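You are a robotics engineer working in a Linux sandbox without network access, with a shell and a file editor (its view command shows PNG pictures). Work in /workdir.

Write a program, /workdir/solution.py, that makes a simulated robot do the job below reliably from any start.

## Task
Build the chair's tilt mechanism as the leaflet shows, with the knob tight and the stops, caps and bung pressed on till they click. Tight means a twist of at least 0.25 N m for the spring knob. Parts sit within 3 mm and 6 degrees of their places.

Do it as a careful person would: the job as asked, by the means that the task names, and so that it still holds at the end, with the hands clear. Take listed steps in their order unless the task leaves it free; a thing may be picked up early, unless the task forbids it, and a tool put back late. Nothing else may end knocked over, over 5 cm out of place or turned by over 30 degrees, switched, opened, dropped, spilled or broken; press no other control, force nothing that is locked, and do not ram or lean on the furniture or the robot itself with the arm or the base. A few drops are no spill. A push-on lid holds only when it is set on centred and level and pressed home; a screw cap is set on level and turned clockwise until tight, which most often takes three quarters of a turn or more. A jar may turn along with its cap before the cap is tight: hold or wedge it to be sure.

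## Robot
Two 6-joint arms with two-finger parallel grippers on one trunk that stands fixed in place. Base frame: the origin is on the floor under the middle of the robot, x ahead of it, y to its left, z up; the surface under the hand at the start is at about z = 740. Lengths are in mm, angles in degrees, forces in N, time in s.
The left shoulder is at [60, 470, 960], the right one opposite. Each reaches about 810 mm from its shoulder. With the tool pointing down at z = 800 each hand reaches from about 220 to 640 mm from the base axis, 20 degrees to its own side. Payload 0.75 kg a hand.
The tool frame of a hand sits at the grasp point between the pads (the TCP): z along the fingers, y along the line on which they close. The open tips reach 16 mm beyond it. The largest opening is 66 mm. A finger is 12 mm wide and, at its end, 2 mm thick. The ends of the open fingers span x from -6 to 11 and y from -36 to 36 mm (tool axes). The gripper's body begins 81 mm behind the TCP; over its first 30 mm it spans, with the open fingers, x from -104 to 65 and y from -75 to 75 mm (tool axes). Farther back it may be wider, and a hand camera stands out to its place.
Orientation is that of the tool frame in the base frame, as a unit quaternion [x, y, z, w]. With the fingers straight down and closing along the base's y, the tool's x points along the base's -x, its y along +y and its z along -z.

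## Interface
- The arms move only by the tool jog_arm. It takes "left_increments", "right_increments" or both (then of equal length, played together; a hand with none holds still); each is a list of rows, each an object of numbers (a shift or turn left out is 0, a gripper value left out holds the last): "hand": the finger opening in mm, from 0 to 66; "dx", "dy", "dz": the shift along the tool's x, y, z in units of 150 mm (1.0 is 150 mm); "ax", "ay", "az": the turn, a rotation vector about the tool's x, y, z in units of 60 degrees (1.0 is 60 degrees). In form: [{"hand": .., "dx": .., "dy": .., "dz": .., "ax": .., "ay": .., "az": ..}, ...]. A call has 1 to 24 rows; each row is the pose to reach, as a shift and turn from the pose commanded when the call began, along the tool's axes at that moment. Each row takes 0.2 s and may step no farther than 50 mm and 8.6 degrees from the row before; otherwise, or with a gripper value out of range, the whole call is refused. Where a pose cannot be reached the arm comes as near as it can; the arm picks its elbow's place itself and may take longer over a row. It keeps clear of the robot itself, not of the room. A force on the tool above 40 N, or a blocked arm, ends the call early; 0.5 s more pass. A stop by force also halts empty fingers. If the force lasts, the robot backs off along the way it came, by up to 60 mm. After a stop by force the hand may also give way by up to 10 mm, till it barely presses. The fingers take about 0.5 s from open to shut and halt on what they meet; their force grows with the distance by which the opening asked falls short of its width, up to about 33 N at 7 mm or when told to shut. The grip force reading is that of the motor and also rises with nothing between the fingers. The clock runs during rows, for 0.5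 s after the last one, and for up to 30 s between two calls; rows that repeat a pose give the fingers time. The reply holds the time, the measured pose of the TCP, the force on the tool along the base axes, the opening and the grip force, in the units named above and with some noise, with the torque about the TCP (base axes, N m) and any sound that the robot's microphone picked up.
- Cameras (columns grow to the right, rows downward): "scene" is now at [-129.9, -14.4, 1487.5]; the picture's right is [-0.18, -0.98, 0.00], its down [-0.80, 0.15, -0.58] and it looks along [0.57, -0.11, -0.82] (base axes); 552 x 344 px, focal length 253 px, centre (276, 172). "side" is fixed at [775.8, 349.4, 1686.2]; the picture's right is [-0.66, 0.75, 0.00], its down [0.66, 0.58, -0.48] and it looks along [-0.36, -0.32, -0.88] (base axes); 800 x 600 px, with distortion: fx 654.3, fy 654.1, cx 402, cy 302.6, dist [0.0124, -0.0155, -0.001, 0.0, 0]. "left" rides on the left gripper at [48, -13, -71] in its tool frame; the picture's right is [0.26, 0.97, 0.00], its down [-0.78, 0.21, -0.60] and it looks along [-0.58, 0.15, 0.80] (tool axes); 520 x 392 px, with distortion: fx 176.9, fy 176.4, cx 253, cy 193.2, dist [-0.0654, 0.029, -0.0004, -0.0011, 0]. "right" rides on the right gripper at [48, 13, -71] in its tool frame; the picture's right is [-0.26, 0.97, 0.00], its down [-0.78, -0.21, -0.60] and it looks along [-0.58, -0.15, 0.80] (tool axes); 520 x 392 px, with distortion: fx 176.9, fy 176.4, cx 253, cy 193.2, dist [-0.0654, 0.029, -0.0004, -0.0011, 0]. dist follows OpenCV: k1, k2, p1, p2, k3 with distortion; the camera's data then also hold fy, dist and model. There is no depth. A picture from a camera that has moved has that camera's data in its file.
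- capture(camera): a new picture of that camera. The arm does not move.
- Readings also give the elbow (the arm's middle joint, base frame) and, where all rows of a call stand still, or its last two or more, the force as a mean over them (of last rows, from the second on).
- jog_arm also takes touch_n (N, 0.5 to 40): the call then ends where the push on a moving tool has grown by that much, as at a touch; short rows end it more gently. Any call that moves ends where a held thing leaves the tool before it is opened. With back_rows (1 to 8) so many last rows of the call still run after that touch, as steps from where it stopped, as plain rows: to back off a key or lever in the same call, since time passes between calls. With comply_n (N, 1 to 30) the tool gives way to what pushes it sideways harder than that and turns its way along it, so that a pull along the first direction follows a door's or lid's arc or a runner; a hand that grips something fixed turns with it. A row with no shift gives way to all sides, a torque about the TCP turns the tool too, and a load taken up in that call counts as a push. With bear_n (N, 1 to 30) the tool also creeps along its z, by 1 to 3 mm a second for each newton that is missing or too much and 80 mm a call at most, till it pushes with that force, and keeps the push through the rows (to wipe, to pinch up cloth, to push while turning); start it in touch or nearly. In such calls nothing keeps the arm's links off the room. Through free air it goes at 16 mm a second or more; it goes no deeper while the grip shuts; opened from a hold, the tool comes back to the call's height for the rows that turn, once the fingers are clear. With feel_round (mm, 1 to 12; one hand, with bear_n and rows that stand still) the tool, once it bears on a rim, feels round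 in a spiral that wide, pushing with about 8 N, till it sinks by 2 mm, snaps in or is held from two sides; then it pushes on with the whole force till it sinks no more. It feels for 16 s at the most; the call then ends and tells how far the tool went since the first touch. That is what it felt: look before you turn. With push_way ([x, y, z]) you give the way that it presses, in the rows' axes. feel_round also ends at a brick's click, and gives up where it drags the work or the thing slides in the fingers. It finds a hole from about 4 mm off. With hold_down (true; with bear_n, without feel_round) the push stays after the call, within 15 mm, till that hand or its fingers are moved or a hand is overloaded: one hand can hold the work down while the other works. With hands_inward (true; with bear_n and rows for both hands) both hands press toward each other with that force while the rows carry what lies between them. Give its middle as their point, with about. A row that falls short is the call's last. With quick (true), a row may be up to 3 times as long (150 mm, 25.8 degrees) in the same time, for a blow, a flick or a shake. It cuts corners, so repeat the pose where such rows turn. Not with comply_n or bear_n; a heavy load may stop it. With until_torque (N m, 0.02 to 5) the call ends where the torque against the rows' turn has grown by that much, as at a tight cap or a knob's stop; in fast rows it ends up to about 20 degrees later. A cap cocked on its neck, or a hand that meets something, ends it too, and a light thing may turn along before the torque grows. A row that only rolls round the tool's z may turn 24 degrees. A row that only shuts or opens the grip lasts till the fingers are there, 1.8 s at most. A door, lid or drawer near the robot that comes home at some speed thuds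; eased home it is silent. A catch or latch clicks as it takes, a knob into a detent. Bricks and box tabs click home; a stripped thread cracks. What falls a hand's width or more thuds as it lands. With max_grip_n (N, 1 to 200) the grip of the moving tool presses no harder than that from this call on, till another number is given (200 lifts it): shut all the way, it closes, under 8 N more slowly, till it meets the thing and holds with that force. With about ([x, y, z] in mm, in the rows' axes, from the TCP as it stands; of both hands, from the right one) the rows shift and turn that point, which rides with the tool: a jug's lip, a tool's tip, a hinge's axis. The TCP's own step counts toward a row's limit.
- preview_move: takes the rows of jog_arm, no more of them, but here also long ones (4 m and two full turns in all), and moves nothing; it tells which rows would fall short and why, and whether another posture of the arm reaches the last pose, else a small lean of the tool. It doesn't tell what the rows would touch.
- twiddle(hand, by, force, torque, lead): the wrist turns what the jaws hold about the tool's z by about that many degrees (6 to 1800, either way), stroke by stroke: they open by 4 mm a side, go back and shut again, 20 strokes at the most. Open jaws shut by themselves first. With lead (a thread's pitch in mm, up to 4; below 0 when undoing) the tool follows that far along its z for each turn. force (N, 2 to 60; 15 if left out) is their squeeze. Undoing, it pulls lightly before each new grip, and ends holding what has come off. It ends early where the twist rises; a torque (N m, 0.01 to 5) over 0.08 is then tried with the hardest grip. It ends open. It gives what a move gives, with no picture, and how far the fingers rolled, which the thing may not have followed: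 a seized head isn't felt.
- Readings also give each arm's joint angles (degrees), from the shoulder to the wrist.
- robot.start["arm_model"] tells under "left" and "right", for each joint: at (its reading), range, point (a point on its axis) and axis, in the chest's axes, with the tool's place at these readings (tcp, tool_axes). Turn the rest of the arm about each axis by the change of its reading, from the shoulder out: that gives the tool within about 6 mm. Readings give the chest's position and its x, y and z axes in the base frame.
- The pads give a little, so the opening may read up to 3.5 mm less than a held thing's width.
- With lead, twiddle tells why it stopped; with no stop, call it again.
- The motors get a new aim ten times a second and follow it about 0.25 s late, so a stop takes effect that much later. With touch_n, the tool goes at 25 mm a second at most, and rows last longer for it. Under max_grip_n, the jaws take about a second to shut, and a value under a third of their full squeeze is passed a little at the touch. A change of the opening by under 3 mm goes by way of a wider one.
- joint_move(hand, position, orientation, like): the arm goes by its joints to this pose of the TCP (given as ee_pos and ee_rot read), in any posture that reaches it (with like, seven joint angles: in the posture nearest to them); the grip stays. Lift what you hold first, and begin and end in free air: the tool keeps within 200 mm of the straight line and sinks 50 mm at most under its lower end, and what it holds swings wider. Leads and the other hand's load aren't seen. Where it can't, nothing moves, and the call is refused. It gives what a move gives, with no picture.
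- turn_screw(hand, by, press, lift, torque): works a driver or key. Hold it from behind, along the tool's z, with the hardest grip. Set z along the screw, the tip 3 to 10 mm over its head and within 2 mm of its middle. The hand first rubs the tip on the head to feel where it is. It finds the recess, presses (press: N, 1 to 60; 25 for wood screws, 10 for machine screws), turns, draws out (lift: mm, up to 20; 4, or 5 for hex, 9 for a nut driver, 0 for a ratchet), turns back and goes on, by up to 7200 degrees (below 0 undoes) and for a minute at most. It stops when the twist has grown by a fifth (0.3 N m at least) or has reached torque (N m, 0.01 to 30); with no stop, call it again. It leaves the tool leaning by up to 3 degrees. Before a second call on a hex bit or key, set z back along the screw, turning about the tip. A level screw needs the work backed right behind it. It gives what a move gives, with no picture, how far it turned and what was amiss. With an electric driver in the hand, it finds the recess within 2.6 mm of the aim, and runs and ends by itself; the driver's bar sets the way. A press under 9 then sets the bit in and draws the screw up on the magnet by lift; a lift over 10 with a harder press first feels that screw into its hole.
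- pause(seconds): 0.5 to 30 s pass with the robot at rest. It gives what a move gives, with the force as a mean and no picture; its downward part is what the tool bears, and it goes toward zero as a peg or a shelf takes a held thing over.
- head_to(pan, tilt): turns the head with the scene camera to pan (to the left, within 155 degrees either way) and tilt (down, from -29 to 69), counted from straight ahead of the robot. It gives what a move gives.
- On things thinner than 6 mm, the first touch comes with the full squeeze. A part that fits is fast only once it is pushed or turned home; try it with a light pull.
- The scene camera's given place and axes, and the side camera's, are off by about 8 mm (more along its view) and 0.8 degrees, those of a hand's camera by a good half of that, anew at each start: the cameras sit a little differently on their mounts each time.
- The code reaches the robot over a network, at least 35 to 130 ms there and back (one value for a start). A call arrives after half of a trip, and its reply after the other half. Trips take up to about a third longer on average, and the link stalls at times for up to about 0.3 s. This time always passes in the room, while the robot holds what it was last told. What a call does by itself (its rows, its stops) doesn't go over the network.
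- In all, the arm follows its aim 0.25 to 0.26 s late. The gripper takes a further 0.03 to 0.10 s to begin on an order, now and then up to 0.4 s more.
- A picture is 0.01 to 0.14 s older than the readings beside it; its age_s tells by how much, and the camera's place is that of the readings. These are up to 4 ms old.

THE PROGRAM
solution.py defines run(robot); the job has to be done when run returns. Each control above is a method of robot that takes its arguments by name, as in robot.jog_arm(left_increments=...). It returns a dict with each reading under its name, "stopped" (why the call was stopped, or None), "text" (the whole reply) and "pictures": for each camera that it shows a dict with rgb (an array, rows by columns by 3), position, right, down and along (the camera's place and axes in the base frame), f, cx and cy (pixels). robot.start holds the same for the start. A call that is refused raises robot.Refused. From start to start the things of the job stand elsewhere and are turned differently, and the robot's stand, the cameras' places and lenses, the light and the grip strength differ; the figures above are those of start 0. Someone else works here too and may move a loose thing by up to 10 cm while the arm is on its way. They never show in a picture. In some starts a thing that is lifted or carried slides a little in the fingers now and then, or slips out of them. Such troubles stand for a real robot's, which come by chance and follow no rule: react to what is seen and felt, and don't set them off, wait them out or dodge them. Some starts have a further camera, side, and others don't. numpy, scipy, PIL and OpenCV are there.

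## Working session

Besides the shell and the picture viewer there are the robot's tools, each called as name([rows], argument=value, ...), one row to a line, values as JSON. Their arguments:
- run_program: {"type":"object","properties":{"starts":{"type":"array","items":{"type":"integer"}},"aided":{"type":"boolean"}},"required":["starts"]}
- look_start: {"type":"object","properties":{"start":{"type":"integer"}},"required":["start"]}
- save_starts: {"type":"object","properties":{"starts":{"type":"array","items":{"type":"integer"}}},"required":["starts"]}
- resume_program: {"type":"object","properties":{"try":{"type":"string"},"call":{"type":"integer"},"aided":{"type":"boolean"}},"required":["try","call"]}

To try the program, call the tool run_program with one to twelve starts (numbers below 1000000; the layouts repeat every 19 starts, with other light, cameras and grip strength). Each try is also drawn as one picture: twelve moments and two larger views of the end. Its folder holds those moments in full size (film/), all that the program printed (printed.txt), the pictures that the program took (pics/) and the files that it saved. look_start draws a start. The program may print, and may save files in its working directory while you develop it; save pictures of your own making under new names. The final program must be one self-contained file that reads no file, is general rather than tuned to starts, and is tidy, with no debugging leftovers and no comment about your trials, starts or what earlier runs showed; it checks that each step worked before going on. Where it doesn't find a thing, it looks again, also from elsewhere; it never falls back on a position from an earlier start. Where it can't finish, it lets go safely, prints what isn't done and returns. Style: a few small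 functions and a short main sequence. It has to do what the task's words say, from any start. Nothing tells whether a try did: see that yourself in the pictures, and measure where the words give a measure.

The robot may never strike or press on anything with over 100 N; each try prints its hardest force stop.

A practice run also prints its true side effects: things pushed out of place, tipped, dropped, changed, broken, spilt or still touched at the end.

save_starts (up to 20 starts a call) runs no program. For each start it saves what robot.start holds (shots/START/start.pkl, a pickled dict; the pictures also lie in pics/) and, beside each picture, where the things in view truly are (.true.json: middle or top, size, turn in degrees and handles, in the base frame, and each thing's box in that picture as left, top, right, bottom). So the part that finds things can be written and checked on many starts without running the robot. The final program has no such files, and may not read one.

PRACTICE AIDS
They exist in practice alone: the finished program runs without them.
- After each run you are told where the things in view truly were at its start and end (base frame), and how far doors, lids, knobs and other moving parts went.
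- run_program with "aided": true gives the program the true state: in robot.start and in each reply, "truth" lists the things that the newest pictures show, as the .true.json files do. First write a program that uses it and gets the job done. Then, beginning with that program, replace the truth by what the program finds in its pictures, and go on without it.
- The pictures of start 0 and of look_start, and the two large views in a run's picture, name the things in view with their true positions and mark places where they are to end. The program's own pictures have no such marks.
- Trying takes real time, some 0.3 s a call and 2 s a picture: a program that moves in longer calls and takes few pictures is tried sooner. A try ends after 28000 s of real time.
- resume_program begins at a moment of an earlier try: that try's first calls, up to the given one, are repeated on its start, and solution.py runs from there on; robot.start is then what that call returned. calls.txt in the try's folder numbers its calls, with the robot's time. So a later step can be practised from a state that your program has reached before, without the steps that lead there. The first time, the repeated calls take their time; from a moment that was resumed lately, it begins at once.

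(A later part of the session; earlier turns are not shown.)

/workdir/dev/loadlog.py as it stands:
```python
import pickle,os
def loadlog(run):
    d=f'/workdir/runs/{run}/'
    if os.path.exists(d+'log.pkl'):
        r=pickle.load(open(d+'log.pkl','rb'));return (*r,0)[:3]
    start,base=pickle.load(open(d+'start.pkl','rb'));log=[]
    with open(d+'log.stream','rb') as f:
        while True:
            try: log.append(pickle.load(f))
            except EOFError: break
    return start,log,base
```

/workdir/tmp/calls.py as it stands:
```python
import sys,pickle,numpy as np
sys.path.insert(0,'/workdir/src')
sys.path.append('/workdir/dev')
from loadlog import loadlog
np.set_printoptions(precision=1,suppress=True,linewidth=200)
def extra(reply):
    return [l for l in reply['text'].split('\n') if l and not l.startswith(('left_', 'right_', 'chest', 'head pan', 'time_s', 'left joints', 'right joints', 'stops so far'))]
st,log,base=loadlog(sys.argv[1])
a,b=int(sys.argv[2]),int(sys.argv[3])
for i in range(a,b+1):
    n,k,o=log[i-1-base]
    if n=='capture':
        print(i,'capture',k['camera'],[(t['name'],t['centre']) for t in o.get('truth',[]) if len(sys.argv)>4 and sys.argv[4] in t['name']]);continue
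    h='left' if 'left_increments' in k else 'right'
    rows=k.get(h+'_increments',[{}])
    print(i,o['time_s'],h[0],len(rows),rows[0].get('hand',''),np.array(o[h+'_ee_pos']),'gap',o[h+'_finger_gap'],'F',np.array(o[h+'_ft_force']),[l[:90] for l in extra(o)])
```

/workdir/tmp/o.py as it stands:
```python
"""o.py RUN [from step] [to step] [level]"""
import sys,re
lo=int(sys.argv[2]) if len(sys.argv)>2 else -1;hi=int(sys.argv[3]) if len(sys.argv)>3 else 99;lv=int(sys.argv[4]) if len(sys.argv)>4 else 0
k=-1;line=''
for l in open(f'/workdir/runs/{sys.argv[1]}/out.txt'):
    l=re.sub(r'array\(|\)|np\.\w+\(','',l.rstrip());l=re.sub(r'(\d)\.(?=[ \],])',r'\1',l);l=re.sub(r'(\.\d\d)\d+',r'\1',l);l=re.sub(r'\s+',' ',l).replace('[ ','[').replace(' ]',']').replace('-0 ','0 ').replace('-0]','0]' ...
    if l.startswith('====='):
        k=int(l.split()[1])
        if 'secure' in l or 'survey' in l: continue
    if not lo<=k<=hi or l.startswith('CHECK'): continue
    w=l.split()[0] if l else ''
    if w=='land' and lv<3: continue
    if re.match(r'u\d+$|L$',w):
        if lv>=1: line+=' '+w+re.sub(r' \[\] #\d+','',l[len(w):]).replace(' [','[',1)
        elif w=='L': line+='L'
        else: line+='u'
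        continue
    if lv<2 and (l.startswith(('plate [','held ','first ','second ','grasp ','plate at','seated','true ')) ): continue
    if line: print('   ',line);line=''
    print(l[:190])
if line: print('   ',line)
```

View /workdir/tmp/a.png

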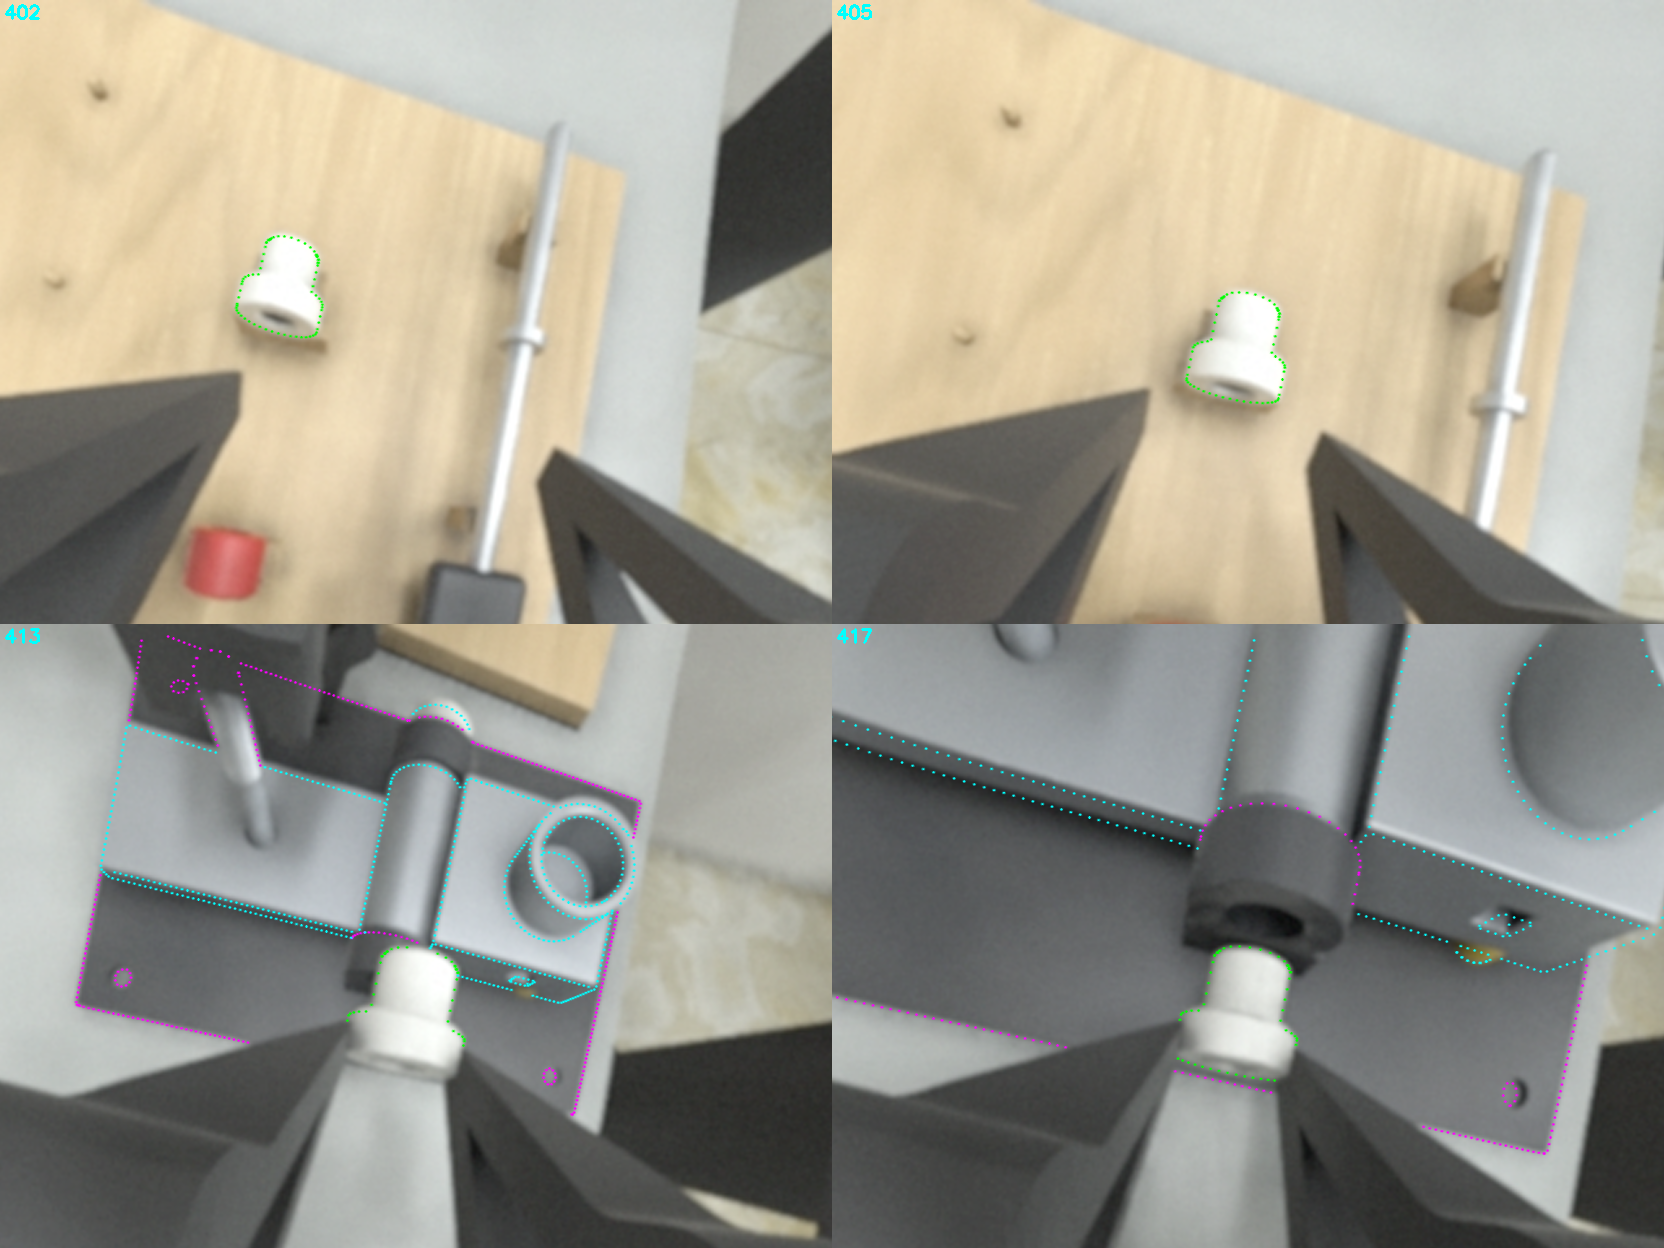

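```bash
cd /workdir; python tmp/o.py 046_start96 13 13 2 | grep -v '^look\|^second' | cut -c1-330 | head -60
```

```text
===== 13 fit_part #921
inspect knob right (0, -20, 75 [601.1 -262.6 770.2] 0.93 ([601.2, -262 , 754.1, 0.6, -0.7, 0], 0.34
true [2 -2.2 2.6] tilt 0 1
plans knob [('right', 3.2, None]
take knob right 3.2 [601 -262.2 770.6] [0 0 30 155.9 90 0]
true [1.6 -3.3 0.7] tilt 0 1
grasp [2.5 1 -4.8 0 0.3 -0.1] 46.8
plate [0 -0.5 -0.3 -0.4 -0.2 0] 215 229
held [0.9 0 0.5 0 0.2 0] [13 32] [0.5]
inhand [0.5 0.8 3.8] 6 1
     L[0.2 -0.1 19.2]
plate [-0.1 0.2 -0.2 -0.3 -0.1 0.1] 205 223
held [0.6 -0.1 -0.9 0 0.2 0] [15 33] [0.4]
inhand [0.6 0.6 5.4] 6 0
     L[-0.6 0.5 18.8] u0[-0.8 -0.3 16.2] u0[0.4 0.9 14.6] u0[0.4 0.9 14.6] u2[0.4 1 14.5] u4[0.6 0.9 14.6]
rolled [0.2 0.6 13.2] [] #956
pulled [0 0.5 13.3] [] #957
plate [2.8 -0.8 -0.4 -0.3 0 -1.4] 216 224
held [0.5 0 0.5 0 0 0] [14 45] [0.3]
inhand [1 0.1 5.1] 1 1
     L[0.8 0.2 20.2] u0[0.4 -0.5 16.3] u0[0.5 0.6 15] u2[0.5 0.6 15] u4[0.5 0.7 15]
rolled [0.4 0.4 13.6] [] #970
pulled [0.2 0.3 13.7] [] #971
plate [2.5 -0.4 -0.2 -0.3 -0.1 -1.1] 213 224
held [0.6 -0.2 -0.7 0 0.2 0] [13 36] [0.4]
inhand [-0.6 0.4 8.9] 0 1
     L[-0.7 6.4 22.5] u0[-0.7 6.5 22.5] u2[-0.7 6.5 22.5] u4[-0.8 6.8 22.1]
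rolled [5.6 7.2 21.9] [] #983
pulled [3.8 12.7 32.9] [] #984
plate [-0.2 0 -0.1 -0.3 -0.2 0.1] 232 242
held [0.7 0 0.3 0 0.1 0] [17 34] [0.5]
inhand [0.5 0.2 7.4] 4 3
     L[-1.1 -1.9 20.8] u0[-1.2 -1.8 20.8] u2[-1.2 -1.7 20.8] u4[-1.2 -1.7 20.7]
rolled [0.6 0.1 15.7] [] #996
pulled [0.5 0.1 15.8] [] #997
plate [2.3 -1 -0.4 -0.3 -0.1 -1.2] 209 224
held [0.3 -0.2 -0.6 0 0.1 0] [15 36] [0.4]
inhand [-0.8 0.4 9.5] 2 1
TROUBLE the knob's thread does not take #1001
===== 13 fit_part #1001
recover knob 46.5 [445.8 -58.9 839.5]
BLOCKED [2.2 -5.2 -1.6 -0.2 -0.3 -0.2] #1007
inspect knob right (0, -20, 75 [578.9 -259.2 777.6] 0.96 ([579.7, -258.6, 753.3, 0.7, -0.4, 0], 0.36
true [2.6 -1.8 1.8] tilt 0 1
plans knob [('right', 0.4, None]
take knob right 0.4 [579.6 -258.8 769.8] [0 0 30 155.9 90 0]
true [1.5 -2.7 1.4] tilt 0 1
grasp [0.8 0.3 -0.4 -0.1 0.2 0.1] 47.1
plate [-0.2 0 -0.2 -0.4 0 0] 198 216
held [-0.2 -0.4 -0.3 0.1 0 0] [29 42] [0.8]
inhand [0.1 -1 0.5] 0 1
     L[-0.3 0.4 21.1]
plate [0.2 0.2 -0.2 -0.2 0 0] 211 222
held [0.1 -0.5 -0.4 0.1 0 0] [22 35] [0.7]
inhand [-1.1 0.1 1.1] 1 0
     L[-0.1 -0.9 17.8] u0[-0.2 -0.2 10.7] u0[-0.1 -0.1 10.7] u2[-0.1 0 10.5] u4[-0.1 0 10.5]
rolled [1 -0.4 9.3] [] #1040
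pulled [0.8 -0.3 9.4] [] #1041
plate [0.7 0 0 -0.3 -0.2 -0.1] 205 218
stroke 294 True 46.8 84.5 0.08
```

```bash
cd /workdir; for r in 97 99 103 112; do echo == $r; grep -B7 -A5 -m2 '^TROUBLE' runs/046_start$r/out.txt | grep -v CHECKP | cut -c1-150; done
```

```text
== 97
   laying 0 right [ 515. -460.  752.] None
take stop left 21.1 [634.3 174.2 749.3] [ -7.    0.   17.7 177.3   0.   31.3]
   look [-0.8  0.7 -0.6] 0.93
   look [ 0.3 -0.2  0.1] 0.82
   second [ 0.2 -0.3 -1.2 -0.1  0.1  0. ] [146 152]
   true [ 1.7 -2.5  1.5] tilt 0 0
   BLOCKED [-2.9  0.3 -4.5  0.5  0.7 -0.2] #177
TROUBLE the way to the stop is blocked #178
===== 1 fit_part #178
inspect rocker left (0, -20, 125) [566.7 217.7 787.2] 0.71 (array([568.3, 255.1, 761.2,  -0.2,  -1.7,  -0.5]), False)
   true [ 3.2 -3.8  1.3] tilt 0 2
inspect stop left (0, -20, 115) [633.7 174.5 747.5] 0.97 (array([634.6, 173.5, 741.2,  -0.7,   0.1,   0. ]), 0.4814131527632653)
== 99
   grasp [ 1.1  0.3 -0.9  0.1  0.2  0. ] 17.0
drag right [-38.2, -10.0, 13.0, -90.0, 0.0] [ -6.8 101.2   0. ] 2.6
   plate [ 0.4  2.3 -0.2  0.9  0.4  0.1] 305 314
   plate [-0.1  0.2 -0.1  0.7  0.3  0. ] 226 241
plate at [360.2 -76.2] -173
spin right 199 90
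   plate [-0.5 -2.  -0.8  0.   0.4  0.1] 320 329
TROUBLE the right arm was stopped: stopped in row 13 (right hand): the held thing left the tool; the commanded pose is now the measured one #123
===== 0 fit_part #123
plate at [362.2 -76.9] -173
spin right 199 90
   plate [-6.   0.7  0.1  0.2  0.  -1.7] 24 321
   plate [-7.9 -6.3  0.1 -0.4  0.3 -7.7] 25 329
   plate [-14.1 -44.5   0.2   0.   -0.2   2.9] 48 336
TROUBLE the plate is not to be seen #126
===== 0 fit_part #126
seek [ 331.9  -45.1  739.1   -0.     0.3 -147.9]
   plate [-0.1 -0.3 -0.5  0.2  0.1 -0. ] 246 248
plate at [331.8 -44.9] 58
== 103
   grasp [ 0.7  0.1 -0.1  0.2  0.1 -0.1] 16.8
inspect stop left (0, -20, 75) [423.5  65.2 747.5] 0.99 (array([422.9,  65.4, 739.7,   0.5,  -0.7,   0. ]), 0.4502118626965188)
   true [-0.1  3.4 -0.3] tilt 0 1
plans stop [('right', 11.3), ('left', 13.2)]
take stop right 11.3 [422.9  65.4 745.7] [  -2.    -7.6   17.  -128.8  -98.8  -28.6]
   look [ 0.7 -0.4  0.1] 0.96
   look [0. 0. 0.] 0.0
TROUBLE the stop is not where it was #240
===== 1 fit_part #240
plate at [ 412.4 -110. ] 1
inspect stop left (0, -20, 75) [423.5  65.  745.8] -0.04 (array([434.,  77., 740.,   0.,   0.,   0.]), 0.40282133924224084)
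detect stop 0.97(465 27) 0.94(465 27) 0.36(575 -225) 0.29(489 -222)
--
  land [1.9 0.8 0.8]
  land [1.7 0.7 0.8]
     L [-1.5 -1.6  9.5] [] #883
     u0 [-1.3 -1.   7. ] [] #884
     u0 [-1.4 -0.3  5.8] [] #885
     u2 [-1.5  0.1  5.8] [] #886
     u4 [-1.4  0.1  5.6] [] #887
TROUBLE the left arm was stopped: stopped in row 3 (left hand): the force on the tool passed its limit at 40 N (the readings are from after the stop);
===== 8 fit_part #888
recover lever 7.0 [ 349.7 -150.6  768.8]
plate at [ 413.4 -113. ] 0
inspect lever left (0, -20, 125) [319.  169.9 763.5] 0.77 (array([ 209.3,  151.1,  748.5, -122.3,   -8.1, -121. ]), False)
== 112
   inhand [-0.3 -0.2  1.1] 1 0
  land [0.1 0.1 1.4]
     L [-0.   0.1 11.9] [] #288
     u0 [ 0.5  0.  10.9] [] #289
     u2 [0.3 0.8 7. ] [] #290
     u0 [ 0.8 -0.2  6.2] [] #291
     u2 [-0.4 -0.   2.3] [] #292
TROUBLE a pose is out of reach #292
===== 2 fit_part #292
recover stop 16.8 [452.9 -79.2 746.3]
plate at [363.6 -64.6] 2
inspect stop left (0, -20, 75) [396.7 106.5 748. ] 0.93 (array([397.1, 106.2, 741.3,  -0.4,  -0.2,   0. ]), 0.4432542741167179)
```

```bash
cd /workdir; python tmp/calls.py 046_start103 878 892 | cut -c1-170; python - <<'E'
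import sys;sys.path.append('/workdir/dev')
from loadlog import loadlog
st,log,base=loadlog('046_start112')
print(log[291][2]['left_joint angles'])
st,log,base=loadlog('046_start103')
for i in range(884,889): print(log[i][2]['left_joint angles'],log[i][1]['left_increments'][-1])
E
grep -B12 -m1 '^TROUBLE' runs/046_start112/out.txt | head -0; awk '/===== 2 fit/{f=1} f&&/^(plans|take)/{print}' runs/046_start112/out.txt | head -6 | cut -c1-150;  python tmp/o.py 046_start103 8 8 2 | cut -c1-700 | head -34
```

```text
878 1352.2 l 4  [351.6 -60.5 772. ] gap 7.0 F [-8.  24.2 24.9] []
879 1353.5 l 4  [351.5 -60.7 772. ] gap 7.0 F [-6.2 25.3 26.7] []
880 1355.3 l 6  [349.9 -57.4 771.6] gap 7.0 F [-4.7 12.6 21.3] []
881 1356.9 l 5  [349.8 -56.3 771.4] gap 7.0 F [-3.4 13.1 22. ] []
882 1358.4 l 5  [349.9 -56.3 771.3] gap 7.0 F [-4.  14.9 22.8] []
883 1360.0 l 5  [349.7 -56.3 771.3] gap 7.0 F [-3.4 12.5 21.4] []
884 1361.3 l 4  [350.3 -59.  771.6] gap 7.0 F [-4.1 14.1 22.8] []
885 1362.7 l 4  [351.1 -60.3 771.6] gap 7.0 F [-8.1 23.6 27.8] []
886 1364.0 l 4  [351.5 -60.4 771.5] gap 7.0 F [-8.9 25.8 27.9] []
887 1365.4 l 4  [351.5 -60.6 771.6] gap 7.0 F [-6.  24.7 26.3] []
888 1366.5 l 4  [351.4 -60.2 772. ] gap 7.0 F [-0.9  3.8  3.9] ['stopped in row 3 (left hand): the force on the tool passed its limit at 40 N (the readings']
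889 1367.7 l 3  [351.4 -60.1 772.1] gap 7.0 F [-2.   5.9  4.4] []
890 1368.8 l 3  [351.4 -60.1 772.1] gap 7.0 F [-1.   5.2  4.2] []
891 1371.4 l 10  [349.2  19.6 767.8] gap 7.0 F [ 5.1 -5.3 -0.3] []
892 1376.5 l 20  [307.4 163.2 867.4] gap 7.0 F [ 2.  -0.9  1.8] []
[47.2, 66.7, 0.0, 43.0, 29.7, 50.7, 118.4]
[52.0, 49.1, 0.0, 88.2, 97.7, 29.4, 53.4] {'dx': 0.01073299269607484, 'dy': -0.0019778282975630645, 'dz': 0.01324444557920477, 'ax': 0.0002680743762307298, 'ay': 0.00032749478039966867, 'az': 1.4758965914919775e-05}
[51.9, 49.3, 0.0, 87.9, 97.3, 29.7, 53.6] {'dx': 0.026433715976024813, 'dy': 0.020483656065630764, 'dz': 0.010530139668240584, 'ax': -0.005314345065448743, 'ay': 0.005499189122204663, 'az': 0.0044703162267002265}
[51.9, 49.3, 0.0, 87.9, 97.1, 29.7, 53.9] {'dx': 0.02367720600082445, 'dy': 0.020260972517727016, 'dz': 0.0074377660607247735, 'ax': -0.005415594901690562, 'ay': 0.005435351310057277, 'az': 0.004454978598349423}
[51.7, 49.3, 0.0, 87.9, 97.1, 30.1, 53.8] {'dx': 0.026922913543714153, 'dy': 0.022169554062608086, 'dz': 0.01033257847332834, 'ax': -0.005402511879530985, 'ay': 0.005474393683208614, 'az': 0.004434775378003989}
[51.7, 49.3, 0.0, 87.9, 97.2, 30.2, 53.6] {'dx': 0.0, 'dy': 0.0, 'dz': 0.0, 'ax': 0.0, 'ay': 0.0, 'az': 0.0}
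plans stop [None, ('left', 19.9)]
take stop left 19.9 [662.6 339.1 749.1] [ -6.6   6.6  15.5 147.9 -61.3  46.6]
plans stop [('right', 11.2), ('left', 20.5)]
take stop right 11.2 [397.1 106.3 747.3] [  -6.6   -6.6   15.5 -147.9  -61.3  -46.6]
plans rocker [None, ('left', 0.2)]
take rocker left 0.2 [571.1 313.7 788.2] [  -5.  -107.    46.9  178.5    0.    23.5]
===== 8 fit_part #643
plate at [412.2 -112] 0
plans lever [('left', 2.8]
brace right ((62, -88, 4, 90, 0
plate [0.1 -0.8 0.4 0.1 -0.3 -0.2] 148 149
take lever left 2.8 [340.7 342.8 777.3] [7.1 0 64 159.7 0 -83.1]
look [1.5 -2.1 -0.8] 0.81
look [-0.6 0.5 -0.7] 0.86
second [-0.3 0.1 1.1 -0.7 0.1 -0.1] [527 607]
true [-2 0.8 1.6] tilt 90 90
grasp [-0.6 -0.2 -0.2 0.1 -0.3 0.1] 7.0
plate [-0.7 1.3 -1.6 0 0.5 0.2] 226 239
held [-0.6 -0.2 -0.1 0 0 0] [33 38] [0.8]
inhand [0.6 -0.5 0.9] 91 89
     L[0.6 -0.2 80.2]
plate [0.9 -0.9 -1 0.1 0.3 0] 155 167
held [-0.2 -0.3 0.3 -0.3 0.3 0.4] [62 64] [0.9]
inhand [0.9 0 0.3] 90 90
     L[0.6 -0.1 77] u0[0.3 0.2 75] u0[-0.1 1.7 72.8] u0[0.2 1.5 72.1] u2[1 0.2 68.8] u2[1.7 0.3 65.2] u2[1.6 0.3 59.3] u2[1.2 0.3 49.1] u2[1.5 0.4 39] u2[1 0.5 31]
plate [-0.1 1.7 0.4 -0.2 0.2 0.1] 71 93
held [-0.1 -0.1 0.1 0 0 0] [3 7] [0]
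SLID? [-8.9 0.1 -9.1 0 -20 0] [0]
inhand [1.1 -1.1 0.2] 90 89
seen [-0.3 -1.3 30.4] [] #682
plate [0 -1.4 -0.7 0.3 0.4 0] 135 151
held [-0.5 -0.6 0.6 0 0 0] [48 63] [0.8]
inhand [0.7 0.8 3.2] 88 89
     u2[1.3 0 27.7] u2[1.4 0.1 23] u2[1.6 0.3 15] u2[2 0.5 6.5] u2[2.1 0.8 -1] u2[1.9 1 -1.1] u4[2 1 -1.4] u6[1.9 1.2 -1.5] u6[2.1 0.7 -1.7] u7[1.8 0.8 -1.9]
plate [0.2 1.5 0.6 0 0.2 0.1] 74 86
held [-0.2 -0.4 0.3 0 0 0] [5 9] [0]
SLID? [-9.1 -0.1 -8.9 0 -20.1 0] [0.7]
inhand [-11.1 -1.1 7.4] 89 69
seen [3.3 -1.1 11.1] [] #700
     L[0.6 -0.3 13.5] u0[0.5 0.2 12.9] u2[0.4 0.2 12.8] u4[0.4 0.3 12.7] u6[0.3 0.4 12.1] u6[0.3 0.4 12] L[0.8 -0.1 14] u0[0.6 0.1 12] u0[0.6 0.1 12] u2[0.5 0.2 12] u4[0.5 0.1 11.8] u4[1.2 -0.4 11.5] u5[0.8 -0.5 10.9] u6[0.7 -0.4 10.6] L[0.9 -0.7 12.9] u0[0.5 -0.5 11] u0[0.4 -0.4 10.9] u2[0.4 -0.3 10.8] u4[0.5 -0.2 10.5] u4[0.6 -0.7 10.7] u5[0.6 -0.7 10.5] u6[0.4 -0.5 9.7] u6[0.4 -0.7 9.7] L[0.5 -0.9 15.2] u0[0.8 -0.8 12.4] u0[0.7 -0.8 10.2] u0[0.6 -0.6 10] u2[0.3 -0.6 9.9] u4[0.4 -0.6 9.5] u4[0.6 -0.6 9.5] u5[0.4 -0.6 9.4] u6[0.3 -0.6 9.2] L[0.6 -0.8 12.8] u0[0.9 -0.5 10.7] u0[0.9 -0.5 9.6] u2[0.8 -0.3 9.4] u4[0.5 -0.3 9.3] u6[0.3 -0.4 9.2] L[0.8 -0.7 12.2] u0[0.7 -0.6 10.2] u0[0.4 -0.4 9.5
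```

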